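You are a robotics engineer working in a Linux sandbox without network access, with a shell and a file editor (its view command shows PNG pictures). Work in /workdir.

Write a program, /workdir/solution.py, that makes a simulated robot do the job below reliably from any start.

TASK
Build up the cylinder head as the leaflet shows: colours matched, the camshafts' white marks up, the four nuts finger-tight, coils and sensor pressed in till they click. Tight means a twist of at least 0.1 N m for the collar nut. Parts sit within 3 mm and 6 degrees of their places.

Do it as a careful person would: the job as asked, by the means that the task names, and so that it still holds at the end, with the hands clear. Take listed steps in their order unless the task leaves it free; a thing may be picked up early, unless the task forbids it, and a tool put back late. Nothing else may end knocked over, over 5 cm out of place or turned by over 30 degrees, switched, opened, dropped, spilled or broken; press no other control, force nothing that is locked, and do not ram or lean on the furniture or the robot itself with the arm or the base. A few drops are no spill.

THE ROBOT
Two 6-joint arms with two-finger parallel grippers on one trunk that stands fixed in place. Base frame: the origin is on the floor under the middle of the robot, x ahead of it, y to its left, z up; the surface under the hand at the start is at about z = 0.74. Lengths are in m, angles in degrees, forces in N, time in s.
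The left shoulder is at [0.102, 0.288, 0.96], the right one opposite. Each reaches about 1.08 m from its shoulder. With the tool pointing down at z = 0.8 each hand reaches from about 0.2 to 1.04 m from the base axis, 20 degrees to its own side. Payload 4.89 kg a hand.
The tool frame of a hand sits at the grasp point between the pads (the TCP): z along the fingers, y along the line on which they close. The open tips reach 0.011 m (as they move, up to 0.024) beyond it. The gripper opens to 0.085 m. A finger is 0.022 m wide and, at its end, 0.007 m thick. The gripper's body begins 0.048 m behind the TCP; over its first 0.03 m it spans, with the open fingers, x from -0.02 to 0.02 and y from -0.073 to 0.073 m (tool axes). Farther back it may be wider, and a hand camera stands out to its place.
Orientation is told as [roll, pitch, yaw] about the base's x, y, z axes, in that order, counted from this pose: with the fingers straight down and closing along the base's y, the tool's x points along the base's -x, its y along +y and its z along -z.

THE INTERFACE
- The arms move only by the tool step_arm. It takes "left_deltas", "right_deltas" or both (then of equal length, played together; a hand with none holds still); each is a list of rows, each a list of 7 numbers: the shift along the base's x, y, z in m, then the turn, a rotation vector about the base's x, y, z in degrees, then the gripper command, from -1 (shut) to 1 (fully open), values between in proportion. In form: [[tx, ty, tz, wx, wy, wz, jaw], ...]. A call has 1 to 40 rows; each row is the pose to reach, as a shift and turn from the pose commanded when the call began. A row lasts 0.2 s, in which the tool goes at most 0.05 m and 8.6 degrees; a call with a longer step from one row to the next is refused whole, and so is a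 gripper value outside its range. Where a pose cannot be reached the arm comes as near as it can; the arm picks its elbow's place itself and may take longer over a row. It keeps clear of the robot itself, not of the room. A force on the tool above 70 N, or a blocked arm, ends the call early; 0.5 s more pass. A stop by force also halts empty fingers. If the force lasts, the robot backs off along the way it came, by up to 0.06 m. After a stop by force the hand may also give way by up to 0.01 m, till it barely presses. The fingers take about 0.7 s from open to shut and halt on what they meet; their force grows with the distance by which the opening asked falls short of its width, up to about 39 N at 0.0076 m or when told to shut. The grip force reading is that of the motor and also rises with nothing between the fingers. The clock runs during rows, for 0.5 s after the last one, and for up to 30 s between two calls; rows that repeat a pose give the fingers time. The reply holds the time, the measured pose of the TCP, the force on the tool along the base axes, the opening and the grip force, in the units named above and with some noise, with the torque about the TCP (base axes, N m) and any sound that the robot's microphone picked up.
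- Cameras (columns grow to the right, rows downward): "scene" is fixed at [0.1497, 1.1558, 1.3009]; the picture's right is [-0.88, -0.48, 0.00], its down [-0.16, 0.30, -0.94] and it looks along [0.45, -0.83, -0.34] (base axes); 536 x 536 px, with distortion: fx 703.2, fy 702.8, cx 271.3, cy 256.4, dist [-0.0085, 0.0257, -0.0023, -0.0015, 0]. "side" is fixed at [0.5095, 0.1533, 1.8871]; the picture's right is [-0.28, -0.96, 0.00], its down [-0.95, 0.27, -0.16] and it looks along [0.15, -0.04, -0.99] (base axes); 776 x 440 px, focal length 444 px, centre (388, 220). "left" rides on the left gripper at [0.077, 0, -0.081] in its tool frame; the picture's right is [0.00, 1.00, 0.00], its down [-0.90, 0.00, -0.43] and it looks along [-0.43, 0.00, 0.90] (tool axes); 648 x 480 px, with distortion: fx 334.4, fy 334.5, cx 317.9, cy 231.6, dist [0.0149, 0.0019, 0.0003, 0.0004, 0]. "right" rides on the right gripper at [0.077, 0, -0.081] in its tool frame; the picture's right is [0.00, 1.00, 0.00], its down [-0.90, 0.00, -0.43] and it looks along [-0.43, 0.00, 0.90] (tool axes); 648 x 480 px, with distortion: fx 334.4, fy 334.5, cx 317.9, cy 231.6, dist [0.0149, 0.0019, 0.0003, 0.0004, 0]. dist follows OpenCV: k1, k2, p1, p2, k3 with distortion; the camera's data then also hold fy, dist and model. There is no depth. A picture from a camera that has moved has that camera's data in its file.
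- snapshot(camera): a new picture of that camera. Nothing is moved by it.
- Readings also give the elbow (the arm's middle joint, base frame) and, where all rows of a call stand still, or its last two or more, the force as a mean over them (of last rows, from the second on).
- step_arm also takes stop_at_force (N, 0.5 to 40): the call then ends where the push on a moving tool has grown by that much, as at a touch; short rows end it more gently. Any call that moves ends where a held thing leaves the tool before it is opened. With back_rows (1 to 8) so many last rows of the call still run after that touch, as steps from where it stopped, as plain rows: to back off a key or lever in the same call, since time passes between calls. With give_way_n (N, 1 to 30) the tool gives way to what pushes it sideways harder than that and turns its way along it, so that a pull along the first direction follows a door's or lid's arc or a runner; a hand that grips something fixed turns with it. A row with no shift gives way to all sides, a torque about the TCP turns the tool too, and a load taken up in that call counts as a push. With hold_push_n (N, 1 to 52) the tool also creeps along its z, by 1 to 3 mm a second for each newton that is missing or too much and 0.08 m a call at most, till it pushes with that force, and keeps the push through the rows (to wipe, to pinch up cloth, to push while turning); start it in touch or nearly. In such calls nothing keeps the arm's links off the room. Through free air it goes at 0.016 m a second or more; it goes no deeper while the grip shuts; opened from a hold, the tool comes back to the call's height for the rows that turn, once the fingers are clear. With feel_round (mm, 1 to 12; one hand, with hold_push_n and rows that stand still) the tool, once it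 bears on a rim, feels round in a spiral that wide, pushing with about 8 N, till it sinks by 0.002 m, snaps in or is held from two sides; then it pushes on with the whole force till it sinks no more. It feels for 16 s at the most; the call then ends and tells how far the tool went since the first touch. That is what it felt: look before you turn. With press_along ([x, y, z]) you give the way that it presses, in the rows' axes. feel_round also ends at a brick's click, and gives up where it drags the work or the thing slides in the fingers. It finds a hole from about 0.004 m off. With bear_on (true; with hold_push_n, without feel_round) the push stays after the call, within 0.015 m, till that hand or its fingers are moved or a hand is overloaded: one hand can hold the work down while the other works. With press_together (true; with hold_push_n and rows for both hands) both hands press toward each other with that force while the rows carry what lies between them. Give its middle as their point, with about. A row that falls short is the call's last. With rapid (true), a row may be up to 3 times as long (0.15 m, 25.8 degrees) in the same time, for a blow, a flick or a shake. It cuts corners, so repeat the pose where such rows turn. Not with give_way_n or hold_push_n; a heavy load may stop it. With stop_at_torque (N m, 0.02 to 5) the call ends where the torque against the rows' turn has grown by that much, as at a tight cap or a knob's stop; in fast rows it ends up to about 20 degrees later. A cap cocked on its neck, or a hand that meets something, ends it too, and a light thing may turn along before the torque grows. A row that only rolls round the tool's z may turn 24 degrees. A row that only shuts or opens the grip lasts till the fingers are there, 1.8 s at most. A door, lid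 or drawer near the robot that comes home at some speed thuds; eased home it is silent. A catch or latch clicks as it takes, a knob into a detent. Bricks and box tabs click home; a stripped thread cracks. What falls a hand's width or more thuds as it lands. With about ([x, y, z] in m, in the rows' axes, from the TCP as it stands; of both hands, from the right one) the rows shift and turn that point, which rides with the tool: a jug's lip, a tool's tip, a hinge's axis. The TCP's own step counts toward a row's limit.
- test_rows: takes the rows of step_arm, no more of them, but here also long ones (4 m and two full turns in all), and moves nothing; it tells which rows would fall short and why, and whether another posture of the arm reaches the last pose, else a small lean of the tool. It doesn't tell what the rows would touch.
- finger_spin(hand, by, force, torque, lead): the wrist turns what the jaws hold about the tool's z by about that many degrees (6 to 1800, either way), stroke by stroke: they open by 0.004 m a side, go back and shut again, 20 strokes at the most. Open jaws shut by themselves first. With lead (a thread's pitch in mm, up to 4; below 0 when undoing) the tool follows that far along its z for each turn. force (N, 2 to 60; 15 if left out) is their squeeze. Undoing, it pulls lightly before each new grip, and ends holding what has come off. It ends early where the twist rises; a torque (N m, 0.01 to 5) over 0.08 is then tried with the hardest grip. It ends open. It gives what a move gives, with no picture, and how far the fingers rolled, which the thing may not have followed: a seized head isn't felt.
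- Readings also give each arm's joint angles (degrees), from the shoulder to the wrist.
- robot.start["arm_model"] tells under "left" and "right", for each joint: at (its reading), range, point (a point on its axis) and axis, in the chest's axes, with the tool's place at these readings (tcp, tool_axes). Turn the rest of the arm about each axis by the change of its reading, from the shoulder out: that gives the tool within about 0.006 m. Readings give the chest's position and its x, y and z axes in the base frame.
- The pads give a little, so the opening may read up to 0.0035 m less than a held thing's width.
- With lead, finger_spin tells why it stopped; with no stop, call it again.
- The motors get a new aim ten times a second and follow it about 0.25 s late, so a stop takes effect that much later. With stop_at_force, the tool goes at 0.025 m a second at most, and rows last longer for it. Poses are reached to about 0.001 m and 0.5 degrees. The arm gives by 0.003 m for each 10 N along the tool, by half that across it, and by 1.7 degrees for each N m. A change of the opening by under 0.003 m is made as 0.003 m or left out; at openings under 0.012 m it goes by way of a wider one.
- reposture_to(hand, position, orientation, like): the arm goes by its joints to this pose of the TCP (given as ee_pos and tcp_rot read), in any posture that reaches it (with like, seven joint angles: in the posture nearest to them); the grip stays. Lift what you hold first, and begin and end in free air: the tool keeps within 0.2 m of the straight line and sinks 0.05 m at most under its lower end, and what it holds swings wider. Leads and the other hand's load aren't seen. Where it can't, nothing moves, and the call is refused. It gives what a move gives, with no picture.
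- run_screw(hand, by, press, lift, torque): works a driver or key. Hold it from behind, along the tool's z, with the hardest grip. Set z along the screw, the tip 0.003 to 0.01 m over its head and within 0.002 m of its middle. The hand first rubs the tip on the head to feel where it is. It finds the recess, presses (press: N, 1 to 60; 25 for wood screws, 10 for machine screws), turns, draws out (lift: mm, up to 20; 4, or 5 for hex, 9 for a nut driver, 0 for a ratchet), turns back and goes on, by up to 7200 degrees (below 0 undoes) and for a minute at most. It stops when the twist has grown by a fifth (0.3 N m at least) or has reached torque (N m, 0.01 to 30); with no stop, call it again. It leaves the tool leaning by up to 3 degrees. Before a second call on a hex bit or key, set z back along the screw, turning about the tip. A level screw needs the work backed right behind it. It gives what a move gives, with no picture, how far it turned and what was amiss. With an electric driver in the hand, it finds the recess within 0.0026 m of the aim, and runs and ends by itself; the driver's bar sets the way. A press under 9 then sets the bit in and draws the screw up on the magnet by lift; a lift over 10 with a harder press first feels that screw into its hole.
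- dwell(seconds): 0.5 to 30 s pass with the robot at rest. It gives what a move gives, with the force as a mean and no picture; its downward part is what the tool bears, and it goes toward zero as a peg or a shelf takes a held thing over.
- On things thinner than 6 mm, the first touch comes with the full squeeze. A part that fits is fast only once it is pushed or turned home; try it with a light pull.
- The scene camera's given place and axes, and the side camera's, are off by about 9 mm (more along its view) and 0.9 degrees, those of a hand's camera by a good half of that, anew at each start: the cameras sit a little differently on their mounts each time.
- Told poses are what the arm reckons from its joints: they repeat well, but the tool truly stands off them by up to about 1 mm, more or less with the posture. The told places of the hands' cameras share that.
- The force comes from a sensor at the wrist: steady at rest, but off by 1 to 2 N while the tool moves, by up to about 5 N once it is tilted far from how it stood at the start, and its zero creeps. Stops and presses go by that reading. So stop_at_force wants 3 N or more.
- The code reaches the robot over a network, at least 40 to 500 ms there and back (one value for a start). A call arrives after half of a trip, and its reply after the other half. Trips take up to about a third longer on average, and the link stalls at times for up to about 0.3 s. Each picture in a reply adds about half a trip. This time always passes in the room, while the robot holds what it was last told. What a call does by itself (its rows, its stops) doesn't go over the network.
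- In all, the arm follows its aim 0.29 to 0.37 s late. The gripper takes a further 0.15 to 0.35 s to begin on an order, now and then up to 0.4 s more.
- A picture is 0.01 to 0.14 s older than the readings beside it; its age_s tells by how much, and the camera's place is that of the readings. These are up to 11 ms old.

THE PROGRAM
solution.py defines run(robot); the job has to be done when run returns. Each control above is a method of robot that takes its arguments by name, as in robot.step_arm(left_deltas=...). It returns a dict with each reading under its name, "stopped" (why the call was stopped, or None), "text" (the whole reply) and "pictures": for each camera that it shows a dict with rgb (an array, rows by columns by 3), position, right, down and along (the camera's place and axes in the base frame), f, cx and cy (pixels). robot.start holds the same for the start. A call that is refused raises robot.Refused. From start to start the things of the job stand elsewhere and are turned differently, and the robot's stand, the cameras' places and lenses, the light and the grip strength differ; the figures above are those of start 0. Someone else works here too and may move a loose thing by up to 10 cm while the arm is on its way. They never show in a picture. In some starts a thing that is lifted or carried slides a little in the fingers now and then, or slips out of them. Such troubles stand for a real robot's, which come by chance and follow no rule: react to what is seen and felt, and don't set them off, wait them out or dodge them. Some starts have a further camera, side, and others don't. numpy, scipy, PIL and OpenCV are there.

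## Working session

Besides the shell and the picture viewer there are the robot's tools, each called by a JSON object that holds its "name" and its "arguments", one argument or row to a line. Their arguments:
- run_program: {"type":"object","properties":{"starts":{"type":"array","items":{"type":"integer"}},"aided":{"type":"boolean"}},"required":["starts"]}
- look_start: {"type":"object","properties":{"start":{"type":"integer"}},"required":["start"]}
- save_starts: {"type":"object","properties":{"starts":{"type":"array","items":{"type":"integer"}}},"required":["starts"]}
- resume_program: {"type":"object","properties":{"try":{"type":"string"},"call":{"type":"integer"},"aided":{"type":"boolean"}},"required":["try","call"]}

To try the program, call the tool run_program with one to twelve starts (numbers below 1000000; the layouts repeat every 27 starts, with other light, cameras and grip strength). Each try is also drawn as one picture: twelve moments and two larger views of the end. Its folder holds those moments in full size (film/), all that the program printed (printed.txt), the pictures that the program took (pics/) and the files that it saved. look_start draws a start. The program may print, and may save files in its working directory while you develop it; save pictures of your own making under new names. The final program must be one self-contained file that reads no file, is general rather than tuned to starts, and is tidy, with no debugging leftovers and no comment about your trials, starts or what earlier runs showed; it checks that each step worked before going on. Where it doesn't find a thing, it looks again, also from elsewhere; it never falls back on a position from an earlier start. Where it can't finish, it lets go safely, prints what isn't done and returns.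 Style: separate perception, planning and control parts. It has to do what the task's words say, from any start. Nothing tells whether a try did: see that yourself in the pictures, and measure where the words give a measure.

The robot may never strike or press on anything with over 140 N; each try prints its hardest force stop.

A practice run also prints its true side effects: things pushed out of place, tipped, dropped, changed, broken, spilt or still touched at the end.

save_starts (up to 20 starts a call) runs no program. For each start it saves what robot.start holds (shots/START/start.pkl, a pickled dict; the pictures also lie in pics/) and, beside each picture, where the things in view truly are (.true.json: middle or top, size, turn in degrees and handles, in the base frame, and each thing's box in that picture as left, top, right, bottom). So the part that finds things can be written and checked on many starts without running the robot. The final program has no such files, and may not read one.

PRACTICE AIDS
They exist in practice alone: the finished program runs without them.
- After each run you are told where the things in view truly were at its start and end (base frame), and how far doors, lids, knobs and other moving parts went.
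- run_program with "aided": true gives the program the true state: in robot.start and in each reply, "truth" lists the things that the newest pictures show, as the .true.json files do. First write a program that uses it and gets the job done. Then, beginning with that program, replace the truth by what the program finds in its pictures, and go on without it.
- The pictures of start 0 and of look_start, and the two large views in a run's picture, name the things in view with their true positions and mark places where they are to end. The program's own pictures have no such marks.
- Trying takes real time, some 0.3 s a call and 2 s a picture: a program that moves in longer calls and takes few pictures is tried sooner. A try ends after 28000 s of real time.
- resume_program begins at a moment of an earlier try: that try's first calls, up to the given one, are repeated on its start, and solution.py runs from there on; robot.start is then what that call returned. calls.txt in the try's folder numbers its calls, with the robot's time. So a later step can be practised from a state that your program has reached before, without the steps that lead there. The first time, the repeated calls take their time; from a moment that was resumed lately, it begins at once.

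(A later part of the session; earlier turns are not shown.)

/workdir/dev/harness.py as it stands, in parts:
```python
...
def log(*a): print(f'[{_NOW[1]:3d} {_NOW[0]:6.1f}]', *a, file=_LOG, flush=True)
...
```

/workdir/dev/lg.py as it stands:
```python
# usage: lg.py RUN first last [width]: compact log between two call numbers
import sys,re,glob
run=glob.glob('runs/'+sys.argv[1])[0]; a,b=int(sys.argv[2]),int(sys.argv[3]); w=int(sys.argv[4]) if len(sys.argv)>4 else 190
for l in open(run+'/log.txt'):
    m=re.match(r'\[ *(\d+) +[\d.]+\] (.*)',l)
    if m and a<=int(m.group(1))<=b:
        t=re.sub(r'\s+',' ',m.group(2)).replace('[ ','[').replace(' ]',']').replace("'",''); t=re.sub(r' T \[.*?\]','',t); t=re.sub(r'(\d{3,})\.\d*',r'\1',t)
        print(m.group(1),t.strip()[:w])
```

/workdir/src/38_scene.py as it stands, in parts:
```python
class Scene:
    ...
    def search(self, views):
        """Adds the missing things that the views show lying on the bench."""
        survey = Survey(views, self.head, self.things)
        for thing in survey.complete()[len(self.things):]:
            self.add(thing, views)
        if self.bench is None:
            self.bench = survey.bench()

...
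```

```bash
cd /workdir; python3 dev/lg.py 018_start97 240 310 200 | grep -v "sits\|in hand" | cut -c1-200 | head -70; cat dev/pics.py | head -20
```

```text
240 . l 1 [892 3.5 862] [36.3 22.6 -72.7] F [-2.2 -1.7 -0.7] w 34.0 0.1
241 . l 5 [940 64.7 818] [30.2 6.3 -70.] F [-2.2 -1.9 -0.1] w 34.0 0.2
242 . look left 68
242 track blue camshaft 1 0.58 185 [0.43 0.01 -0.42 0.29 0.07 0.2]
242 track blue camshaft 3 0.61 572 [-0.09 -0.05 -0.03 -0.01 -0. -0.03]
242 last look [0.33 -0.04 -0.43]
243 . l 8 {stop_at_force: 5} [949 66.6 778] [30.2 6.3 -70.] F [-1.8 -1.7 -0.3] w 34.0 0.1
244 . l 1 [949 66.5 778] [30.2 6.3 -70.] F [-2. -1.8 0.] w 18.9 51.7
245 . l 5 {stop_at_force: 30} [949 67.5 789] [30.1 6.4 -70.] F [-1.8 -1.6 -5.3] w 18.9 51.6
246 . l 32 [757 318 803] [-50.1 6.5 -106] F [1.7 -0.1 -6.3] w 18.9 52.0
247 . look left 69
248 . l 2 [756 318 789] [-50.2 7.2 -107] F [1.8 -0.2 -6.8] w 18.9 52.3
249 . l 12 {stop_at_force: 3.5} [757 318 784] [-50.2 7. -107] F [1.7 -0.2 -5.3] w 18.9 51.9 stopped in row 7 (left hand): the force on the tool changed by as much as was asked; the commanded pose now 
250 . l 1 [756 318 784] [-50.3 7.5 -107] F [2.1 -0.1 -2.1] w 21.9 0.1
251 . l 4 [754 318 823] [-50.2 7.5 -107] F [2. -0.4 -2.3] w 21.9 0.1
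252 . l 27 [328 688 1180] [-0.2 0.4 45.2] F [0.1 -0.4 0.] w 21.9 0.1
253 . r 29 [743 250 894] [-5.2 27.8 -100] F [0.4 0.8 0.8] w 85.2 0.0
254 . look right 70
255 . r 9 [679 314 896] [27.6 -4.8 -80.8] F [-1.1 1.3 1.2] w 85.2 0.0
256 . look right 71
256 track blue camshaft 2 0.31 359 [1.12 0.14 -0.85 0.71 -0.1 -0.62]
257 . r 29 [328 -688 1179] [0. 0.1 -44.7] F [1.2 -0.2 1.5] w 85.2 0.0
258 . l 1 [328 688 1180] [-0.2 0.3 45.1] F [0. -0.4 0.1] w 85.2 0.0
259 . l 18 [771 319 943] [-4.8 13.3 -20.6] F [0.9 0.3 -0.6] w 85.2 0.0
260 . look left 72
261 . l 8 [688 314 937] [-0.2 -13.8 0.1] F [-0.5 -0.6 0.5] w 85.2 0.1
262 . look left 73
263 . l 13 [739 263 936] [7. -12.2 59.5] F [-0.4 -0.8 -0.1] w 85.2 0.0
264 . look left 74
264 CANDIDATE blue camshaft [736 319 771] [-1. -0.04 0.] 0.7
265 . l 7 [801 317 889] [24.5 13.6 63.] F [1.6 0. 0.] w 85.2 0.1
266 . look left 75
267 . l 17 [734 380 892] [-26.3 -9.1 -17.6] F [0.3 0.2 1.] w 85.2 0.1
268 . look left 76
268 track blue camshaft 2 0.68 379 [0.02 0.27 0.19 0.13 -0.01 0.17]
268 FOUND blue camshaft [737 319 771] [-0.99 -0.14 0.] 0.68 stage 0
268 TROUBLE a blue camshaft was not where it had been
269 . l 22 [740 382 890] [4.9 27.4 101] F [0.1 -0.1 1.4] w 85.2 0.1
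270 . look left 77
271 . l 9 [716 295 902] [-8. -11.5 81.] F [-0.6 -0.9 -0.4] w 85.2 0.1
272 . look left 78
272 track blue camshaft 2 0.69 351 [-0.04 -0.18 -0.07 0.55 -0.33 0.18]
272 inspected blue camshaft [736 319 771] [-0.88 -0.48 -0.01]
272 == blue camshaft left cost 6.8 final False lean 31 45 to [0.26 -0.97 -0.]
273 . l 1 [716 295 902] [-8. -11.4 81.] F [-0.6 -0.5 -0.3] w 34.8 0.0
274 . l 6 [719 328 825] [-31.5 -0.3 80.3] F [-2.2 -1.7 1.1] w 34.8 0.1
275 . look left 79
275 track blue camshaft 1 0.71 136 [-0.27 -0.08 0.28 -0.5 0.09 -0.47]
275 track blue camshaft 3 0.65 481 [0.3 0.05 -0.49 1.21 4.94 0.36]
275 last look [0.04 -0.04 -0.23]
276 . l 9 {stop_at_force: 5} [724 327 784] [-50.5 -0.3 80.2] F [-3.5 -1.5 3.4] w 34.3 0.1
277 . l 1 [724 327 783] [-50.6 -0.3 80.2] F [-1.9 -1.8 2.9] w 18.9 52.3
278 . l 5 {stop_at_force: 30} [724 327 794] [-50.4 -0.4 80.2] F [-2.8 -1.9 -4.2] w 18.9 51.6
279 . l 18 [757 321 805] [44.7 0. 80.7] F [2.3 0.3 -6.2] w 18.9 51.7
280 . look left 80
281 . l 2 [756 322 792] [44.9 0.4 80.7] F [0.6 0.5 1.2] w 18.9 51.9
282 . l 12 {stop_at_force: 3.5} [756 322 789] [44.9 0.7 80.4] F [2.3 0. -3.2] w 18.9 51.9 stopped in row 4 (left hand): the force on the tool changed by as much as was asked; the commanded pose now li
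283 . l 1 [756 322 789] [44.9 0.2 80.4] F [2. 0.2 -1.1] w 21.9 0.0
284 . l 4 [769 319 829] [44.8 0.2 80.4] F [2.1 0.3 -1.5] w 21.9 0.0
285 . l 1 [768 319 829] [44.9 0.2 80.4] F [2.2 0.1 -2.] w 85.2 0.1
286 . l 30 [719 297 903] [7.2 9.8 -90.2] F [-1.1 -1. -0.5] w 85.2 0.0
287 . l 3 [717 296 907] [8.2 11.4 -98.8] F [-1.2 -0.9 -0.2] w 85.2 0.2
288 . look left 81
289 . l 8 [803 319 897] [-27.9 -4.7 -98.4] F [1.4 0.3 -0.2] w 85.2 0.0
290 . look left 82
290 track blue camshaft 2 0.3 362 [-1.09 0.29 -2.41 -2.61 0.54 1.3]
291 . l 8 [747 289 948] [-7. 11.8 -120] F [-0.4 -0.5 -0.5] w 85.2 0.1
292 . look left 83
293 . l 8 [743 373 941] [2.4 -13.9 -100] F [0.4 -0.4 1.] w 85.2 0.1
294 . look left 84
# usage: pics.py RUN cols scale idx... : pictures of a run by look index, with known things drawn (suffix d), cropped (idx@x0,y0,x1,y1)
exec(open('dev/common.py').read())
run,cols,sc=glob.glob('runs/'+sys.argv[1])[0],int(sys.argv[2]),float(sys.argv[3]); ims=[]
for a in sys.argv[4:]:
    a,*c=a.split('@'); v=run_views(run,idx=[int(a.rstrip('d'))])[0]
    im=draw(v,[Thing(KINDS[k],T) for k,T,s in v.rec['things']] if a.endswith('d') else [],max(sc,1))
    if c: x0,y0,x1,y1=(int(int(q)*max(sc,1)) for q in c[0].split(',')); im=im[y0:y1,x0:x1]
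    im=np.ascontiguousarray(cv2.resize(im,None,fx=min(sc,1),fy=min(sc,1),interpolation=cv2.INTER_AREA)); cv2.putText(im,a,(3,14),0,0.5,(255,255,0)); ims.append(im)
sheet(ims,cols,'pics/a.png')
```

```bash
cd /workdir; cat src/56_grasps.py
```

```text
def grasp(point, pitch, width, cost, lead=0.0, aside=0.0, frame=np.eye(3)):
    """A way to hold a part: the tool's pose in the part's frame, the part's width there and a cost.

    The pads close along the frame's y, and the fingers point along its -z, turned by pitch about y.
    The fingertips reach lead mm beyond the point, and the point lies aside mm off their middle.
    """
    R = frame @ turn(EY, pitch) @ TOOL_DOWN
    return pose(np.array(point) * MM + R @ [aside * MM, 0, lead * MM - fingertip(width * MM)], R), width * MM, cost


def upright_grasps(width, lows, pitches):
    """Grasps of a round part from above, with the fingertips' lower corners at these heights and costs."""
    return [grasp((0, 0, low + (11 - abs(aside)) * abs(np.sin(np.radians(pitch)))), pitch, width,
                  cost + (pitch / 22) ** 2, aside=aside)
            for low, cost in lows for pitch in pitches for aside in [np.clip(pitch / 6, -6, 6)]]


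class Handling:
    """How a kind of part is held and fitted.

    spins are the turns about its z that leave it as it is, and skews the angles by which the pads may
    meet it askew. stages are poses in which it may be put down on the way to its seat, the nearest to
    that first; from some it tips over. It is looked at in the hand at pauses mm above its entry, enters
    its seat from entry mm above, under a push in N, and is in once it stands less than stand mm above.
    A move that costs more than fair is better made by way of a stage.
    """

    def __init__(self, grasps, spins, stages, entry, stand, fair, skews=(0,), release=6.0, push=6.0, pauses=(8,)):
        holds, widths, costs = zip(*grasps)
        self.holds, self.widths, self.costs = np.array(holds), np.array(widths), np.array(costs)
        self.spins, self.skews = pose(R=turn(EZ, np.array(spins, float))), np.array(skews, float)
        self.stages, self.entry, self.stand = stages, entry * MM, stand * MM
        self.fair, self.release, self.push, self.pauses = fair, release * MM, push, np.array(pauses) * MM


ALL_ROUND = range(0, 360, 15)
SIDEWAYS = turn(EY, 90)


def tappet_handling(kind, width):
    grasps = upright_grasps(width, [(16.3, 0.0), (8, 0.3)], both_ways([0, 12, 24, 36, 46]))
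    grasps += [grasp((0, 0, 17), pitch, width, 2.5, aside=aside) for pitch in both_ways([0, 6]) for aside in (-7, 0, 7)]
    grasps += [grasp((0, 0, 12), pitch, width, 3.0 + 1 / lead, lead) for pitch in both_ways(range(45, 181, 15)) for lead in (1.5, 6)]
    grasps += [grasp((0, 0, 12), 0, 24, 4.0, lead, frame=turn(EX, way)) for way in (-90, 90) for lead in (-4, 4)]
    grasps += [grasp((0, 0, 7.7), 180, width, 3.0)]
    return Handling(grasps, ALL_ROUND, kind.rests, 15, 6, 2.8, both_ways([0, 10, 20]), push=8.0)


def camshaft_handling(kind):
    grasps = [grasp((0, 0, 0), pitch, 18.4, min(abs(roll) / 30, 2) ** 2 + abs(roll) / 300 + (pitch / 14) ** 2 + (8 - lead) / 6, lead,
                    frame=turn(EZ, roll) @ SIDEWAYS @ turn(EZ, flip))
              for roll in both_ways([0, 5, 10, 16, 24, 34, 46, *range(60, 181, 15)]) for flip in (0, 180)
              for pitch in both_ways([0, 5, 15] if abs(roll) < 65 else [0, 10]) for lead in (7, 4.5)]
    rolls = sorted(both_ways(range(25, 180, 25)), key=abs)
    stages = kind.rests[:2] + [rest @ pose(R=turn(EZ, roll)) for rest in kind.rests[:2] for roll in rolls]
    return Handling(grasps, [0], stages, 10, 4, 4.0, release=3.5, push=8.0)


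def bridge_handling():
    grasps = [grasp((0, along, low + 11 * abs(np.sin(np.radians(pitch)))), pitch, 20,
                    (pitch / 22) ** 2 + abs(along) / 25 + (along / 40) ** 4 + low / 15, frame=turn(EZ, 90))
              for pitch in both_ways([0, 12, 24, 36]) for along in both_ways([0, 22, 45, 60]) for low in (12.3, 8, 4)]
    grasps += [grasp((0, along, 10), pitch, 20, 5 + abs(along) / 25, 3 - abs(pitch) / 15, frame=turn(EY, roll) @ turn(EZ, 90))
               for roll in (0, 90, 180, 270) for pitch in both_ways([0, 20, 40, 50]) for along in both_ways([0, 16, 56])]
    grasps += [grasp((0, along, 10), 0, 20, 7 + abs(along) / 25, -3.5, frame=turn(EY, roll) @ turn(EZ, 90))
               for roll in (90, 180, 270) for along in both_ways([0, 12])]
    stages = [resting(0), resting(6.4, 50), resting(10, 0), resting(20.5, -40), resting(20, -90)]
    return Handling(grasps, [0, 180], stages, STUD_TOP - WALL_TOP, 5, 3.6, both_ways([0, 8, 16, 24, 32]))


def nut_handling():
    grasps = upright_grasps(14.4, [(5, 0.0)], both_ways([0, 2, 4, 6, 12, 24, 36, 46, 56]))
    grasps += [grasp((0, 0, 9), pitch, 14.4, 6.0, lead, 5 * np.sign(pitch)) for pitch in both_ways([68, 80, 92, 104]) for lead in (1, 4)]
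    grasps += [grasp((0, 0, 2), pitch, 17.4, 7.0, lead) for pitch in both_ways(range(90, 181, 15)) for lead in (2, 5)]
    stages = [resting(0), resting(8, 65), resting(11, 55), resting(12, -8), resting(17, -28), resting(14, -90)]
    return Handling(grasps, ALL_ROUND, stages, 9.5, 8.7, 3.0, both_ways([0, 12]), push=4.0)


def stem_handling(kind, width, start, middle, entry, stem, along_stem, pauses):
    """For a part that lies on the bench and goes upright into a hole."""
    grasps = [grasp((0, 0, start), pitch, width, (pitch / 40) ** 2) for pitch in both_ways([0, 15, 30, 37, 45, 52])]
    grasps += [grasp((0, 0, middle), pitch, width, 1.0, 5) for pitch in both_ways([65, 78, 90, 102, 115, 128])]
    grasps += [grasp((0, 0, z), pitch, stem, 4.0 + 1 / lead, lead)
               for z in along_stem for pitch in both_ways([65, 90, 115, 135]) for lead in (2, 4)]
    return Handling(grasps, ALL_ROUND, [kind.rests[0], kind.rests[2]], entry, 6, 4.8, both_ways([0, 12, 24]), pauses=pauses)


HANDLING = {TAPPETS["blue"]: tappet_handling(TAPPETS["blue"], 28), TAPPETS["red"]: tappet_handling(TAPPETS["red"], 25),
            **{kind: camshaft_handling(kind) for kind in CAMSHAFTS.values()}, BRIDGE: bridge_handling(), NUT: nut_handling(),
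            SENSOR: stem_handling(SENSOR, 23.6, 24.5, 29, 20, 14, (6,), (8,)),
            COIL: stem_handling(COIL, 30, 78, 85, 29, 19.5, (12, 28, 45, 62), (52, 8))}
ROLLING_GRASPS = [grasp((0, 0, z), pitch, width, cost + (pitch / 14) ** 2, 5, frame=SIDEWAYS @ turn(EZ, flip))
                  for z, width, cost, pitches in ((0, 18.4, 0.0, [0, 10, 20]), (114, 52, 1.0, [0]))
                  for pitch in both_ways(pitches) for flip in (0, 180)]


class Move:
    """A planned transfer of a part by one arm. It is taken at a tool pose, and then held at hold in its own frame."""

    def __init__(self, arm, cost, hold, width, take, opening, goal):
        self.arm, self.cost, self.hold, self.width = arm, cost, hold, width
        self.take, self.opening, self.goal = take, opening, goal


def drawn_back(poses, height, slanting=18 * MM):
    """Tool poses this much higher. The first stretch lies in the plane of the pads, so that they slide off a part."""
    across, slanting = poses[..., :3, 1], min(height, slanting)
    return shifted(poses, slanting * unit(EZ - across[..., 2:] * across) + (height - slanting) * EZ)


def rate(arm, poses, opening, obstacles, rise, slanting=0.0):
    """The costs of coming down to these tool poses from this much higher; infinite where it can't be done."""
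    planner, body = arm.planner, hand_body(round(opening, 3))
    costs = np.full(len(poses), np.inf)
    lean = angle_between(poses[:, :3, 2], -EZ)
    keep = np.flatnonzero((lean < 66) & planner.reaches(poses, 3 * MM) & planner.reaches(shifted(poses, rise * EZ), MM))
    room = np.full(len(poses), 4 * MM)
    for height in np.unique([0.0, 0.008, 0.018, 0.032, 0.05, max(rise, 0.05)]):
        if len(keep):
            path = planner.drawn_in(drawn_back(poses[keep], height, slanting), 2 * MM)
            room[keep] = np.minimum(room[keep], planner.clearance(path, body, obstacles, 4 * MM))
            keep = keep[room[keep] > -1.2 * MM]
    joints, spare, _ = arm.kinematics.solve(poses[keep])
    costs[keep] = (lean[keep] / 50 + (1 - room[keep] / (4 * MM)) / 2 + np.maximum(-room[keep], 0) / MM
                   + np.maximum(0.04 - spare, 0) / 0.06 + np.maximum(6 * MM - spare, 0) / MM + np.maximum(spare - 0.54, 0) / 0.05
                   + np.abs(joints[:, 5]) / 400 + np.maximum(np.abs(joints[:, 5]) - 150, 0) / 40)
    return costs + arm.misgivings(poses, 0.012)


class Choices:
    """The cheapest tool pose for each way to hold a part that lies at T, worked out when first asked for."""

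    def __init__(self, arm, kind, T, obstacles, taking, seated=False):
        self.arm, self.handling, self.T, self.obstacles = arm, HANDLING[kind], T, obstacles
        self.kind, self.taking, self.seated, self.known = kind, taking, seated, {}
        self.own = moved(kind.solids, T)

    def __getitem__(self, style):
        if style not in self.known:
            self.known[style] = self.taken(style) if self.taking else self.left(style)
        return self.known[style]

    def taken(self, style):
        handling, width = self.handling, self.handling.widths[style]
        pads = pose((fingertip(width) - 4 * MM) * EZ)
        skews = pads @ pose(R=turn(EX, handling.skews)) @ inverse(pads)
        spins = np.repeat(handling.spins, len(skews), axis=0)
        poses = self.T @ spins @ handling.holds[style] @ np.tile(skews, (len(handling.spins), 1, 1))
        extra = np.tile((handling.skews / 9) ** 2, len(handling.spins))
        options = []
        for gap, cost in ((16 * MM, 0.0), (9 * MM, 0.6), (5 * MM, 2.0)):
            costs = rate(self.arm, poses, width + gap, self.obstacles + self.own, 0.02, 18 * MM) + extra + cost
            best = np.argmin(costs)
            options.append((costs[best], self.T @ spins[best], poses[best], width + gap))
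            if costs[best] < 1.0 + cost:
                break
        return min(options, key=lambda option: option[0])

    def left(self, style):
        handling, hold = self.handling, self.handling.holds[style]
        poses = self.T @ handling.spins @ hold
        rise = handling.entry + 0.012 if self.seated else 0.02
        costs = rate(self.arm, poses, handling.widths[style] + handling.release, self.obstacles, rise)
        costs += self.seated * (angle_between(poses[:, :3, 2], -EZ) / 50) ** 2
        if self.seated and self.kind is NUT:
            lean = angle_between(hold[:3, 2], -EZ)
            costs += np.abs(self.arm.kinematics.solve(poses)[0][:, 5]) / 100 + (lean / 4 if lean < 7 else np.inf)
        best = np.argmin(costs)
        return costs[best], self.T @ handling.spins[best]


def cheapest_move(picks, drops, limit=np.inf):
    """The cheapest transfer between two sets of choices of one arm, or None."""
    handling, best = picks.handling, None
    for style in np.argsort(handling.costs, kind="stable"):
        cost = handling.costs[style]
        if cost >= limit:
            break
        if cost + picks.known.get(style, [0])[0] < limit and cost + drops[style][0] < limit \
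                and cost + drops[style][0] + picks[style][0] < limit:
            limit = cost + drops[style][0] + picks[style][0]
            _, T, take, opening = picks[style]
            best = Move(picks.arm, limit, handling.holds[style], handling.widths[style], take, opening, drops[style][1])
    return best


def surroundings(scene, arms, arm, *without):
    """What an arm has to keep clear of while the other one is parked."""
    return scene.obstacles(*without) + [solid for other in arms if other is not arm for solid in other.solids(other.parking)]


def plan_reach(scene, arms, thing, poses, opening, extra=0.0):
    """The arm and the one of these tool poses at a part in the head that suit best; or None."""
    options = [(rate(arm, poses, opening, surroundings(scene, arms, arm, thing), 0.02) + extra + 0.3 * i, arm) for i, arm in enumerate(arms)]
    costs, arm = min(options, key=lambda option: option[0].min())
    return (arm, poses[np.argmin(costs)]) if np.isfinite(costs.min()) else None


def plan_press(scene, arms, thing):
    """The arm and its tool pose with the shut fingertips on top of a part that sits home; or None."""
    top = place(scene.head @ thing.seat.pose, thing.kind.skin[:, 2].max() * EZ)
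    turns = orientations((0, 6, 12), 15)
    poses = pose(top - fingertip(0.0) * turns[:, :, 2], turns)
    return plan_reach(scene, arms, thing, poses, 0.0, angle_between(turns[:, :, 2], -EZ) / 4)


def plan_spin(scene, arms, thing):
    """The arm and its tool pose with the open fingers round a nut that stands on its stud; or None."""
    handling = HANDLING[NUT]
    holds = (handling.spins[:, None] @ handling.holds[handling.costs < 0.1]).reshape(-1, 4, 4)
    poses = pose(place(scene.head, thing.seat.pose[:3, 3]) * [1, 1, 0] + thing.pose[2, 3] * EZ) @ holds
    return plan_reach(scene, arms, thing, poses, 0.024, angle_between(poses[:, :3, 2], -EZ) / 4)


def plan_roll(scene, arms, thing):
    """The arm, its opening and its tool poses in a stroke that rolls a seated camshaft towards marks up; or None."""
    roll = signed_angle(thing.pose[:3, 0], EZ, thing.pose[:3, 2])
    leans, best, least = np.arange(-45.0, 46.0, 3.0), None, np.inf
    for limit, arm, (hold, width, cost) in product((40, 20, 10), arms, ROLLING_GRASPS):
        stroke = np.linspace(0, np.clip(roll, -limit, limit), int(min(abs(roll), limit) / 4) + 2)
        poses = thing.pose @ pose(R=turn(EZ, roll + np.add.outer(leans, stroke).ravel())) @ hold
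        cost += abs(roll / stroke[-1]) + 0.3 * arms.index(arm)
        if cost < least:
            costs = rate(arm, poses, width + 5 * MM, surroundings(scene, arms, arm, thing), 0.02, 18 * MM)
            costs = cost + costs.reshape(len(leans), -1).max(1)
            if costs.min() < least:
                best, least = (arm, width + 5 * MM, np.split(poses, len(leans))[np.argmin(costs)]), costs.min()
    return best


def sliding_ways(scene, thing):
    """The level shifts by which a part can slide to where it has more room, with their costs."""
    skin, solids = place(thing.pose, thing.kind.skin), scene.solids(thing)
    lengths = np.arange(0.0, 0.25, 0.01)
    for way in turn(EZ, heading(thing.pose[:3, :3] @ thing.kind.axis) + np.arange(0, 360, 15)) @ EX:
        tracks = skin + lengths[:, None, None] * way
        room = np.min([solid.distance(tracks).min(1) for solid in solids], axis=0)
        inside = scene.to_edge(tracks).min(1)
        free = np.logical_and.accumulate((room > min(room[0], 0.0) - 3 * MM) & (inside > min(inside[0] - 2 * MM, 0.04)))
        costs = np.where(free & (lengths > 0.015), lengths / 0.05 + np.maximum(0.025 - room, 0.0) / 0.006, np.inf)
        if np.isfinite(costs.min()):
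            yield costs.min(), lengths[np.argmin(costs)] * way


def plan_shove(scene, arms, thing):
    """The arm, its tool pose with the shut fingertips behind a part, and the shift that frees the part; or None."""
    skin, turns = place(thing.pose, thing.kind.skin) - thing.middle, orientations((0, 15, 30, 45), 30)
    best, least = None, np.inf
    for cost, shift in sorted(sliding_ways(scene, thing), key=lambda option: option[0]):
        way, aside = unit(shift), np.cross(EZ, unit(shift))
        rear = skin[np.abs(skin @ aside) < 9 * MM]
        rear = rear[rear @ way < np.min(rear @ way) + 8 * MM]
        heights = np.linspace(rear[:, 2].min() + 3 * MM, rear[:, 2].max() - 4 * MM, 3)
        tips = thing.middle + (grid([np.min(rear @ way) / MM - 15], [-7, 0, 7], heights / MM) * MM) @ np.array([way, aside, EZ])
        poses = pose(tips[:, None] - fingertip(0.0) * turns[:, :, 2], turns).reshape(-1, 4, 4)
        extra = cost + np.repeat(np.abs((tips - thing.middle) @ aside) / 0.01 + (tips[:, 2] - tips[:, 2].min()) / 0.01, len(turns))
        for arm in arms if cost < least else ():
            obstacles = surroundings(scene, arms, arm, thing)
            costs = extra + rate(arm, poses, 0.0, obstacles + thing.solids, 0.02)
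            for i in np.argsort(costs)[:40]:
                stroke = shifted(np.tile(poses[i], (12, 1, 1)), np.linspace(0, 1, 12)[:, None] * (shift + 8 * MM * way))
                if costs[i] < least and np.isfinite(rate(arm, stroke, 0.0, obstacles, 0.02)).all():
                    best, least = (arm, poses[i], shift + 8 * MM * way), costs[i]
    return best


def plan_move(scene, arms, thing, seat):
    """The transfer that brings a part to its seat, or else to a place on the bench from which it gets there better.

    Gives the move and whether it ends at the seat; None if the part can't be taken.
    """
    kind, handling = thing.kind, HANDLING[thing.kind]

    def choices(T, taking, seated=False):
        return {arm: Choices(arm, kind, T, surroundings(scene, arms, arm, thing), taking, seated) for arm in arms}

    def cheapest(sources, targets, limit):
        best = None
        for arm in arms:
            best = cheapest_move(sources[arm], targets[arm], best.cost - 0.3 if best else limit) or best
        return best

    picks, seats = choices(thing.pose, True), choices(scene.head @ seat.pose, False, True)
    direct = cheapest(picks, seats, np.inf)
    if direct and (direct.cost < handling.fair or thing.seat):
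        return direct, True
    if not any(np.isfinite(picks[arm][style][0]) for style in range(len(handling.holds)) for arm in arms):
        return None
    best, total = None, direct.cost - 1.0 if direct else np.inf
    ready = sum(stage[2, :3] @ handling.stages[0][2, :3] > 0.99 for stage in handling.stages)
    for T in (T for stage in handling.stages[:ready] for T in stopovers(scene, arms, thing, stage)):
        first = cheapest(picks, choices(T, False), np.inf)
        second = first and cheapest(choices(T, True), seats, total)
        if second and second.cost + first.cost / 5 < total:
            best, total = first, second.cost + first.cost / 5
            if second.cost < handling.fair - 1.0:
                break
    if best or direct:
        return (best, False) if best else (direct, True)
    for stage in handling.stages[ready:]:
        for T in stopovers(scene, arms, thing, stage, 2):
            first = cheapest(picks, choices(T, False), np.inf)
            if first:
                return first, False
    return None


def plan_put_down(scene, arms, arm, thing, hold, width):
    """A pose on the bench in which the arm can leave the part as it holds it; or None."""
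    handling, obstacles = HANDLING[thing.kind], surroundings(scene, arms, arm, thing)
    for stage in handling.stages:
        for T in stopovers(scene, [arm], thing, stage):
            poses = T @ handling.spins
            costs = rate(arm, poses @ hold, width + handling.release, obstacles, 0.02)
            if np.isfinite(costs.min()):
                return poses[np.argmin(costs)]
    return None


def stopovers(scene, arms, thing, rest, count=5):
    """Poses in which a part may be put down in this rest, the handiest first. A level camshaft goes into the cradle."""
    if thing.kind in CAMSHAFTS.values() and abs(rest[2, 2]) < 0.01:
        return cradle_places(scene, thing, rest)
    return bench_places(scene, arms, thing, rest, count)


def cradle_places(scene, thing, rest):
    for cradle, y, yaw in product(scene.loose(CRADLE), ROW_Y.values(), (0, 180)):
        T = cradle.pose @ pose(y * MM * EY, turn(EZ, yaw)) @ rest
        if min(solid.distance(place(T, thing.kind.skin)).min() for solid in scene.solids(thing, cradle)) > 5 * MM:
            yield T


def bench_places(scene, arms, thing, rest, count):
    kind, spots = thing.kind, scene.free_spots(0.035)
    if not len(spots):
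        return
    reach = np.array([np.linalg.norm((spots - arm.kinematics.shoulder)[:, :2], axis=1) for arm in arms])
    solids = scene.solids(thing)
    room = np.min([solid.distance(spots + 0.01 * EZ) for solid in solids], axis=0)
    costs = np.abs(reach.max(0) - 0.6) / 0.15 - np.minimum(room, 0.09) / 0.03 - np.minimum(scene.to_edge(spots), 0.1) / 0.04
    for _ in range(count):
        spot = spots[np.argmin(costs)]
        costs[np.linalg.norm(spots - spot, axis=1) < 0.08] += 10
        for yaw in [0] if abs(rest[2, 2]) > 0.999 and kind is not BRIDGE else range(0, 360, 45):
            T = pose(spot, turn(EZ, yaw)) @ pose(-place(rest, kind.middle) * [1, 1, 0]) @ rest
            points = place(T, kind.skin)
            if min(solid.distance(points).min() for solid in solids) > 0.015 and scene.to_edge(points).min() > 0.02:
                yield T
```

```bash
cd /workdir; python3 dev/pics.py 018_start97 2 1 69d 70d 77d 78d; sed -n 1,146p src/22_parts.py | grep -n -i -B1 -A14 "cradle" | head -60
```

```text
119-
120:def cradle():
121-    solids, outlines = saddle_walls(0, 32, WOOD)
122-    outlines += rectangle((-78, 78), (-60, 60), 8, WOOD, 5.0)[:2]
123-    inside = [*grid(WALL_X, [-64, -14, 0, 14, 64], [32]), *grid(range(-66, 67, 33), [-10, 10], [8])]
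124-    around = [*grid(range(-50, 51, 25), [-76, 76], [8]), *grid([-122, 122], [-70, 0, 70], [32])]
125:    return Kind("cradle", 1, solids + [box((-80, 80), (-60, 60), (0, 8))], outlines, "wood", (0, 0, 20), [resting(0)],
126-                [("wood", inside, 1.0), ("bench", around, 1.0)])
127-
128-
129-def leaflet():
130-    lean = pose(R=turn(EX, 60))
131-    corners = place(lean, [(-215, 0, 0), (215, 0, 0), (215, 306, 0), (-215, 306, 0)])
132-    outlines = [Line(a, b, np.cross(b - a, lean[:3, 2]), LIGHT, 8.0) for a, b in zip(corners, np.roll(corners, -1, 0))]
133-    rim = [*grid(range(-200, 201, 40), [9], [0]), *grid([-206, 206], range(30, 300, 40), [0])]
134-    around = [*grid(range(-200, 201, 40), [-18], [0]), *grid([-230, 230], range(30, 300, 40), [0])]
135-    solids = moved([box((-215, 215), (0, 306), (-6, 0))], lean) + [box((-215, 215), (153, 300), (0, 262))]
136-    return Kind("leaflet", 1, solids, outlines, "white", (0, 0, 0), [resting(0)],
137-                [("white", place(lean, rim), 1.0), ("white", place(lean, around), -1.0)])
138-
139-
--
142-BRIDGE, NUT, SENSOR, COIL = bridge(), nut(), sensor(), coil()
143:BLOCK, CRADLE, LEAFLET = block(), cradle(), leaflet()
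144-PARTS = [*TAPPETS.values(), *CAMSHAFTS.values(), BRIDGE, NUT, SENSOR, COIL]
145-
146-
```

View /workdir/pics/a.png

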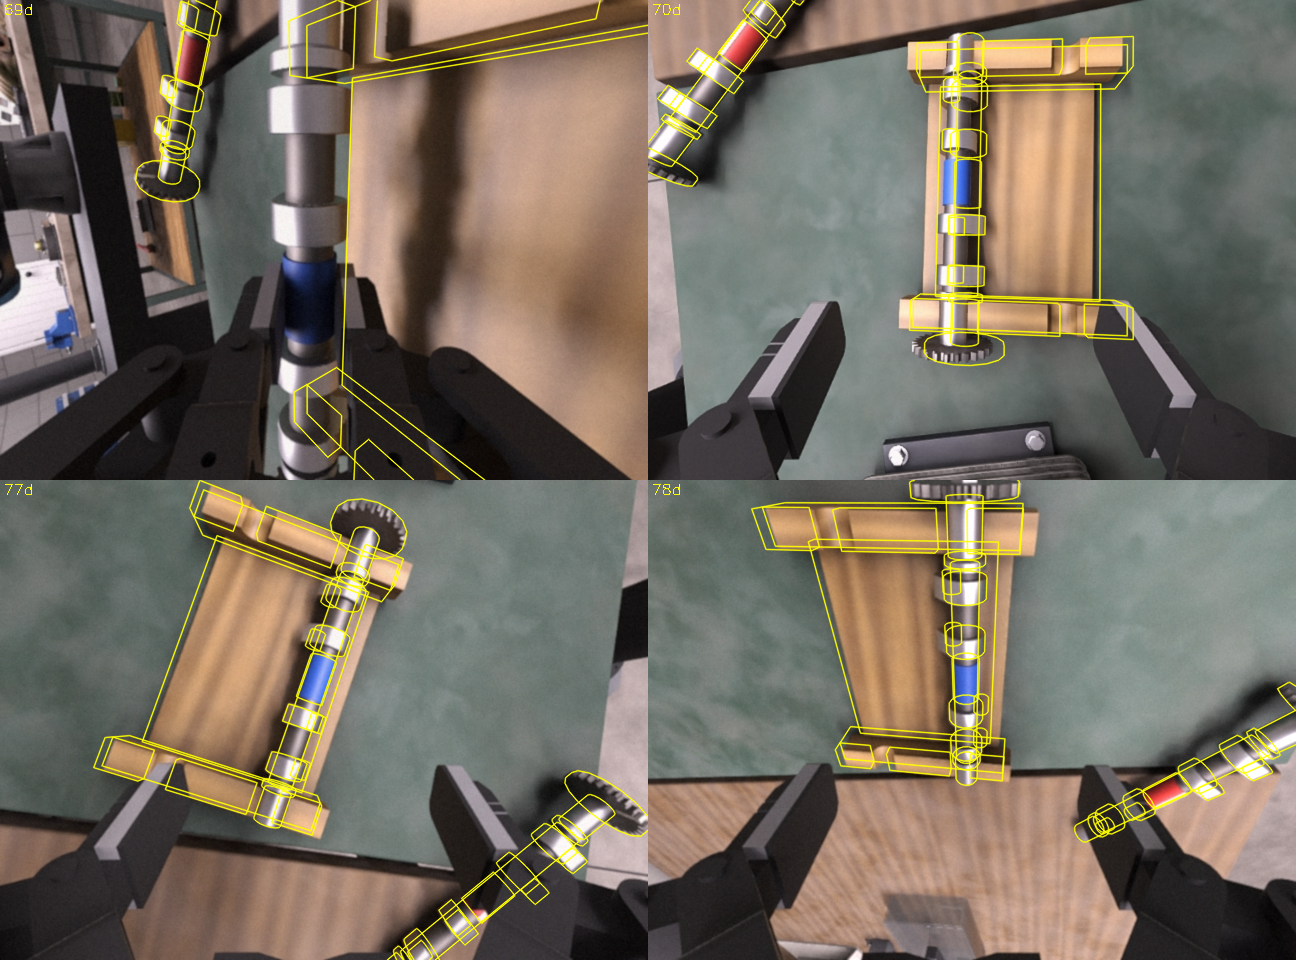

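```bash
cd /workdir; python3 dev/lg.py 018_start97 640 700 260 | grep -v "sits\|in hand\|look \|track" | cut -c1-260 | head -50
```

```text
641 . r 13 [483 -178 1057] [12.7 25.2 162] F [-0.9 -0.7 2.] w 85.2 0.1 hardest press of base, trunk or arm so far: 69 N | stops so far: 6
643 . r 9 [487 91.5 1074] [0. 14.1 -180] F [-0.4 -0.7 1.1] w 85.2 0.0 hardest press of base, trunk or arm so far: 69 N | stops so far: 6
645 . r 29 [367 -493 1153] [-0.6 -3.4 11.] F [0.6 -0.3 1.9] w 85.2 0.1 hardest press of base, trunk or arm so far: 69 N | stops so far: 6
646 . r 10 [328 -689 1179] [-0.1 0. -44.9] F [0.6 -0.6 1.4] w 85.2 0.1 hardest press of base, trunk or arm so far: 69 N | stops so far: 6
647 . l 22 [940 331 1054] [12.7 25.3 162] F [-1.5 -0.6 0.9] w 84.8 0.1 hardest press of base, trunk or arm so far: 69 N | stops so far: 6
649 . l 6 [974 442 1047] [20.6 19.4 -176] F [-1.6 -0.9 0.9] w 84.8 0.0 hardest press of base, trunk or arm so far: 69 N | stops so far: 6
651 . l 28 [950 424 1006] [-31.9 -16.8 20.] F [-1.5 -0.9 1.6] w 84.8 0.0 hardest press of base, trunk or arm so far: 69 N | stops so far: 6
652 . l 24 [932 410 971] [40.9 -10.1 -123] F [-1.8 -1.2 1.3] w 84.8 0.1 hardest press of base, trunk or arm so far: 69 N | stops so far: 6
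654 . l 36 [328 688 1180] [-0.1 -0.1 45.2] F [-0.5 -0.9 0.2] w 84.8 0.0 hardest press of base, trunk or arm so far: 69 N | stops so far: 6
655 . r 20 [916 -499 1054] [-12.2 -6.9 60.7] F [-0.9 0. 1.3] w 85.2 0.0 hardest press of base, trunk or arm so far: 69 N | stops so far: 6
656 CANDIDATE blue camshaft [763 326 774] [-1. 0. -0.02] 0.4
657 . r 26 [714 279 896] [-12.6 25. -162] F [-0.2 1.2 2.1] w 85.2 0.1 hardest press of base, trunk or arm so far: 69 N | stops so far: 6
659 . r 7 [760 232 876] [-40.4 13.4 -164] F [-0.2 1.2 2.5] w 85.2 0.0 hardest press of base, trunk or arm so far: 69 N | stops so far: 6
660 FOUND blue camshaft [764 327 771] [-0.99 -0.16 0.] 0.61 stage 2
660 TROUBLE a blue camshaft was not where it had been
660 GAVE UP the blue camshaft could not be fitted: a blue camshaft was not where it had been
660 #### STATE before red camshaft call 660 real 3159
661 . r 38 [452 -414 1179] [11.3 -6.4 28.8] F [0.5 -0.4 2.3] w 85.2 0.1 hardest press of base, trunk or arm so far: 69 N | stops so far: 6
662 . r 13 [328 -688 1179] [0.2 0. -44.8] F [0.9 -0.5 2.5] w 85.2 0.1 hardest press of base, trunk or arm so far: 69 N | stops so far: 6
663 . l 21 [618 451 889] [9.1 10.6 40.8] F [0.5 0. 0.] w 84.8 0.0 hardest press of base, trunk or arm so far: 69 N | stops so far: 6
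665 . l 6 [562 429 889] [1.2 -14. 39.8] F [-1.1 -0.9 0.] w 84.8 0.0 hardest press of base, trunk or arm so far: 69 N | stops so far: 6
667 . l 7 [580 483 929] [-7.1 12.1 59.3] F [-0.2 -0.8 0.7] w 84.8 0.0 hardest press of base, trunk or arm so far: 69 N | stops so far: 6
669 . l 8 [585 400 922] [2.4 -13.5 79.6] F [-0.6 -1.1 -1.1] w 84.8 0.1 hardest press of base, trunk or arm so far: 69 N | stops so far: 6
671 . l 13 [638 449 923] [9.1 -10.7 139] F [0.4 -0.6 -0.5] w 84.8 0.0 hardest press of base, trunk or arm so far: 69 N | stops so far: 6
672 CANDIDATE red camshaft [593 455 760] [1. -0. 0.08] 0.56
673 . l 10 [570 481 890] [10.1 9.8 -179] F [-0.4 -0.9 0.6] w 84.8 0.1 hardest press of base, trunk or arm so far: 69 N | stops so far: 6
675 . l 22 [532 453 880] [-24.7 -13.5 63.1] F [-1.9 -1.6 0.3] w 84.8 0.1 hardest press of base, trunk or arm so far: 69 N | stops so far: 6
676 FOUND red camshaft [593 455 759] [0.99 -0.08 0.08] 0.54 stage 0
676 TROUBLE a red camshaft was not where it had been
677 . l 9 [626 452 889] [9.2 11.1 40.9] F [0.6 -0.3 0.] w 84.8 0.0 hardest press of base, trunk or arm so far: 69 N | stops so far: 6
679 . l 9 [532 453 879] [-24.8 -13.7 63.] F [-1.8 -1.4 0.3] w 84.8 0.0 hardest press of base, trunk or arm so far: 69 N | stops so far: 6
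680 inspected red camshaft [592 455 759] [0.99 -0.09 0.08]
680 == red camshaft left cost 2.8 final True lean 15 11 to [1. 0. 0.]
681 . l 1 [532 453 879] [-24.7 -13.7 62.9] F [-1.6 -1.7 0.3] w 34.3 0.2 hardest press of base, trunk or arm so far: 69 N | stops so far: 6
682 . l 5 [588 466 824] [-15.3 -0.2 52.5] F [-0.8 -1. 1.] w 34.3 0.1 hardest press of base, trunk or arm so far: 69 N | stops so far: 6
684 . l 8 {stop_at_force: 5} [591 463 778] [-15.3 -0.2 52.5] F [-0.4 -0.9 0.4] w 34.3 0.1 hardest press of base, trunk or arm so far: 69 N | stops so far: 6
685 . l 1 [591 463 778] [-15.3 -0.2 52.4] F [-0.2 -0.5 0.7] w 18.4 51.9 hardest press of base, trunk or arm so far: 69 N | stops so far: 6
686 . l 5 {stop_at_force: 30} [591 463 790] [-15.2 -0.3 52.5] F [-0.6 -0.7 -4.3] w 18.4 51.7 hardest press of base, trunk or arm so far: 69 N | stops so far: 6
687 . l 27 [632 136 896] [-11.5 -3.7 81.1] F [-1. -1.5 -4.2] w 18.4 52.2 hardest press of base, trunk or arm so far: 69 N | stops so far: 6
688 . l 4 [669 85.9 898] [-11.4 -3.7 81.1] F [-1.2 -1.1 0.2] w 25.2 0.1 heard: thud, thud | hardest press of base, trunk or arm so far: 69 N | stops so far: 6
689 . l 4 [668 86. 928] [-11.6 -3.6 81.1] F [-0.7 -1.3 -0.2] w 25.2 0.1 heard: thud | hardest press of base, trunk or arm so far: 69 N | stops so far: 6
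690 . l 1 [668 86.1 928] [-11.5 -3.6 81.1] F [-1.1 -1.4 -0.3] w 0.0 39.6 hardest press of base, trunk or arm so far: 69 N | stops so far: 6
690 FORCED DROP red camshaft at height 114
690 DROPPED red camshaft [672 80.86 908]
691 . l 5 [668 86.2 978] [-11.5 -3.6 81.1] F [-1. -1.6 -0.4] w 0.0 39.4 hardest press of base, trunk or arm so far: 69 N | stops so far: 6
692 . l 1 [668 86.2 978] [-11.5 -3.6 81.1] F [-1. -1.3 -0.1] w 85.2 0.0 hardest press of base, trunk or arm so far: 69 N | stops so far: 6
693 . l 6 [648 97.1 956] [-8. 11.5 99.4] F [-0.8 -1.1 0.9] w 85.2 0.1 hardest press of base, trunk or arm so far: 69 N | stops so far: 6
695 . l 8 [710 41.6 950] [3.9 -13.2 119] F [-0.3 -0.6 -0.7] w 85.2 0.1 hardest press of base, trunk or arm so far: 69 N | stops so far: 6
697 . l 26 [628 111 950] [-6.1 -12.8 -19.1] F [-0.5 -1.3 0.5] w 85.2 0.0 hardest press of base, trunk or arm so far: 69 N | stops so far: 6
698 CANDIDATE red camshaft [610 121 759] [-0.99 -0.14 0.08] 0.56
```

```bash
cd /workdir; cat src/36_finding.py | sed -n 1,110p
```

```text
class Thing:
    """One thing in the scene. A part that has a seat sits in the head, and is finished once nothing is left to do on it."""

    def __init__(self, kind, T, quality=1.0):
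        self.kind, self.pose, self.quality, self.seat, self.finished = kind, T, quality, None, False

    @property
    def solids(self):
        return moved(self.kind.solids, self.pose)

    @property
    def middle(self):
        return place(self.pose, self.kind.middle)

    def overlaps(self, other):
        if np.linalg.norm(self.middle - other.middle) > self.kind.radius + other.kind.radius:
            return False
        return any(solid.distance(np.array([core.frame[:3, 3] for core in b.solids])).min() < -1.5 * MM
                   for a, b in ((self, other), (other, self)) for solid in a.solids)


def solids_of(things):
    return [solid for thing in things for solid in thing.solids]


def free_moves(T, centre):
    """The poses that lie shifted from T and turned about a point of the thing, along and about the base's axes."""
    pivot = pose(place(T, centre))
    rest = inverse(pivot) @ T
    return lambda x: pivot @ small_move(x) @ rest


def reaches_for(views, point, slack):
    """Search widths in pixels, narrowing from this slack."""
    first = np.clip(slack / min(view.pixel_size(point) for view in views), 2.0, 16.0)
    return np.geomspace(first, 2.0, 2 + int(np.log(first / 2) / 0.5))


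def refit(kind, T, views, others, slack=4 * MM, sway=None):
    """A thing's pose, fitted anew from about T."""
    sway = kind.sway if sway is None else sway
    side = 2 * slack / MM
    spread = (side, side, sway, sway, sway, np.degrees(2 * slack / kind.radius))
    return Fit(views, kind, free_moves(T, kind.middle), spread, reaches_for(views, T[:3, 3], slack), others)


def refit_lengthwise(kind, T, views, others, slack=4 * MM, sway=None):
    """Like refit, but a long part, most of whose edges don't tell a shift along it, is also tried so shifted."""
    fit = refit(kind, T, views, others, slack, sway)
    shifts = both_ways([8, 16, 24, 32]) if kind.radius > 0.04 else ()
    fits = [refit(kind, fit.pose @ pose(shift * MM * kind.axis), views, others, slack, sway) for shift in shifts]
    return max([fit] + fits, key=lambda other: other.merit + (other is fit) * (3 + 0.04 * fit.count))


def likeliest(kind, fits):
    """The thing that the best of these fits stands for."""
    fit = max(fits, key=lambda fit: fit.merit * (1.0 if kind.lies_as_usual(fit.pose) else 0.9))
    return Thing(kind, fit.pose, fit.support / (fit.count + 10))


def zone_points(head, step):
    """Points on the bench all over the zone round the head."""
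    return place(head, grid(*(np.arange(low + step / 2, high, step) for low, high in ZONE), [-DECK_HEIGHT]) * MM)


class Survey:
    """Finds things on the bench in a set of views. things are those whose places are known."""

    def __init__(self, views, head, things):
        self.views, self.head, self.level = views, head, head[2, 3] - DECK_HEIGHT * MM
        self.things, self.known, self.open = [], moved(HEAD.solids, head), {}
        for view in views:
            self.open[view] = ~view.covered(view.screens + self.known, 1.5 * MM)
            self.open[view][[0, -1]] = self.open[view][:, [0, -1]] = False
        self.add(things)

    def add(self, things):
        self.things += things
        self.known += solids_of(things)
        for view in self.views:
            self.open[view] &= ~view.covered(solids_of(things), 1.5 * MM)

    def missing(self, kind):
        return kind.count - sum(thing.kind is kind for thing in self.things)

    def complete(self):
        """The known things and all others that the views show."""
        if self.missing(LEAFLET):
            self.find_leaflet()
        candidates = self.tinted_parts()
        self.accept(candidates, 0.5)
        self.accept([thing for thing in candidates if thing.kind in CAMSHAFTS.values()], 0.38)
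        for kind in (BLOCK, CRADLE):
            if self.missing(kind):
                self.find_wooden(kind)
        self.accept([thing for thing in candidates if thing.kind.share], 0.38)
        self.accept(self.left_overs(), 0.58)
        return self.things

    def accept(self, candidates, least):
        """Takes on the best candidates that get in nothing's way."""
        for thing in sorted(candidates, key=lambda thing: -thing.quality):
            if thing.quality > least and self.missing(thing.kind) and self.admits(thing):
                self.add([thing])

    def admits(self, thing):
        """Whether a candidate has its tint, gets in nothing's way and is not a picture on the leaflet."""
        skin, middle = place(thing.pose, thing.kind.skin), place(inverse(self.head), thing.middle)
        height = skin[:, 2].min() - self.level
        leaflet = solids_of(other for other in self.things if other.kind is LEAFLET)
```

```bash
cd /workdir; python3 - <<'E'
import re,glob
for run in sorted(glob.glob('runs/01[2-8]*')):
    last=None
    try: L=open(run+'/log.txt').read().split('\n')
    except: continue
    for i,l in enumerate(L):
        m=re.search(r'hardest press of base[^|]*(\| stops so far[^|]*)?|stops so far[^|]*',l)
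        if m and m.group(0).strip()!=last:
            last=m.group(0).strip(); print(run[5:],re.sub(r'\s+',' ',re.sub(r' T \[.*?\]','',l))[:420])
E
```

```text
015_start2 [1158 3093.8] . r 24 [806.6 -28.1 856.6] [15.1 -9.1 87.2] F [ 5. -1.2 -6.1] w 18.4 40.4 stops so far: 1, the hardest at 72 N | stopped in row 4 (right hand): the force on the tool passed its limit at 72 N (the readings are from after the stop); the commanded pose is now the measured one
015_start2 [1277 3537.5] . r 30 [807.7 -24.6 863.1] [17.4 -4.2 88.6] F [ 3.1 -1.9 1.5] w 0.0 32.6 stops so far: 2, the hardest at 72 N | stopped in row 3 (right hand): the force on the tool passed its limit at 70 N (the readings are from after the stop); the commanded pose is now the measured one
015_start5 [878 2731.5] . l 2 [642.9 65.2 877.8] [ -2.1 -44.7 1.7] F [ 0.8 1.2 -4.4] w 20.1 49.6 stops so far: 1, the hardest at 70 N | stopped in row 2 (left hand): the force on the tool passed its limit at 70 N (the readings are from after the stop); the commanded pose is now the measured one
016_start43 [169 353.8] . l 8 [670.7 -52.1 870.1] [ 1.2 5.7 -82.2] F [ 1.2 -0.2 -0.7] w 78.0 2.5 stops so far: 1, the hardest at 82 N | stopped in row 4 (left hand): the force on the tool passed its limit at 82 N (the readings are from after the stop); the commanded pose is now the measured one
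018_start97 [373 1076.0] . l 12 {'stop_at_force': 5} [722.5 331. 793.2] [-72.7 -0.6 79.7] F [-4.5 -3. 1. ] w 34.8 0.0 the left forearm leant on something, up to 55 N | hardest press of base, trunk or arm so far: 42 N | stops so far: 1 | stopped in row 5 (left hand): the arm was blocked; the commanded pose is now the measured one
018_start97 [395 1160.0] . l 15 {'stop_at_force': 5} [726.3 322.8 814.6] [-68.7 -3.7 89.4] F [-4.3 -3.2 0.5] w 34.0 0.1 the left forearm leant on something, up to 65 N | hardest press of base, trunk or arm so far: 62 N | stops so far: 2 | stopped in row 6 (left hand): the arm was blocked (forearm on something outside); the commanded pose is now the measured one
018_start97 [417 1257.9] . l 15 {'stop_at_force': 5} [725.9 325.7 809.5] [ 70.1 0.3 -100.7] F [-3.7 -3.7 1.2] w 34.0 0.0 the left forearm leant on something, up to 98 N | hardest press of base, trunk or arm so far: 69 N | stops so far: 3 | stopped in row 5 (left hand): the arm was blocked (forearm on something outside); the commanded pose is now the measured one
018_start97 [440 1345.8] . l 13 {'stop_at_force': 5} [729.9 328.8 792.8] [-69.6 -0.2 79.2] F [-3.9 -3.3 1.3] w 34.0 0.0 the left forearm leant on something, up to 38 N | hardest press of base, trunk or arm so far: 69 N | stops so far: 4 | stopped in row 7 (left hand): the arm was blocked (forearm on something outside); the commanded pose is now the measured one
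018_start97 [463 1431.3] . l 13 {'stop_at_force': 5} [729.8 327.6 793.7] [-69.7 -0.1 79.3] F [-3.7 -3. 1.6] w 34.0 0.1 the left forearm leant on something, up to 46 N | hardest press of base, trunk or arm so far: 69 N | stops so far: 5 | stopped in row 7 (left hand): the arm was blocked (forearm on something outside); the commanded pose is now the measured one
018_start97 [560 1858.7] . l 15 {'stop_at_force': 5} [723.8 326. 809.3] [ 70.4 0.1 -100.7] F [-4. -3.9 0.4] w 34.3 0.1 the left forearm leant on something, up to 81 N | hardest press of base, trunk or arm so far: 69 N | stops so far: 6 | stopped in row 5 (left hand): the arm was blocked (forearm on something outside); the commanded pose is now the measured one
018_start98 [593 1571.0] . r 1 [ 466. -312.9 866.5] [0.7 0.6 0. ] F [ 0.3 -2. -1.5] w 25.1 0.2 stops so far: 1, the hardest at 70 N | stopped in row 1 (right hand): the force on the tool passed its limit at 70 N (the readings are from after the stop); the commanded pose is now the measured one
018_start98 [919 2713.8] . l 16 [ 244.2 424.1 1092.3] [ 0.1 -14.3 -24.1] F [-3.6 -2.6 1.5] w 85.1 0.1 stops so far: 2, the hardest at 70 N | stopped in row 4 (left hand): the arm was blocked (arm near the robot's body); the commanded pose is now the measured one
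018_start98 [924 2719.0] . l 8 [ 238.2 398.6 1087.5] [ -1.4 -13.3 -27.8] F [-3.4 -2.4 0.7] w 85.1 0.1 stops so far: 3, the hardest at 70 N | stopped in row 3 (left hand): the arm was blocked (arm near the robot's body); the commanded pose is now the measured one
018_start98 [930 2724.9] . l 14 [ 243.5 385.8 1083.4] [ -0.1 -13.7 -32.5] F [-0.9 -1.9 0. ] w 85.1 0.1 stops so far: 4, the hardest at 70 N | stopped in row 2 (left hand): the arm was blocked (arm near the robot's body); the commanded pose is now the measured one
```

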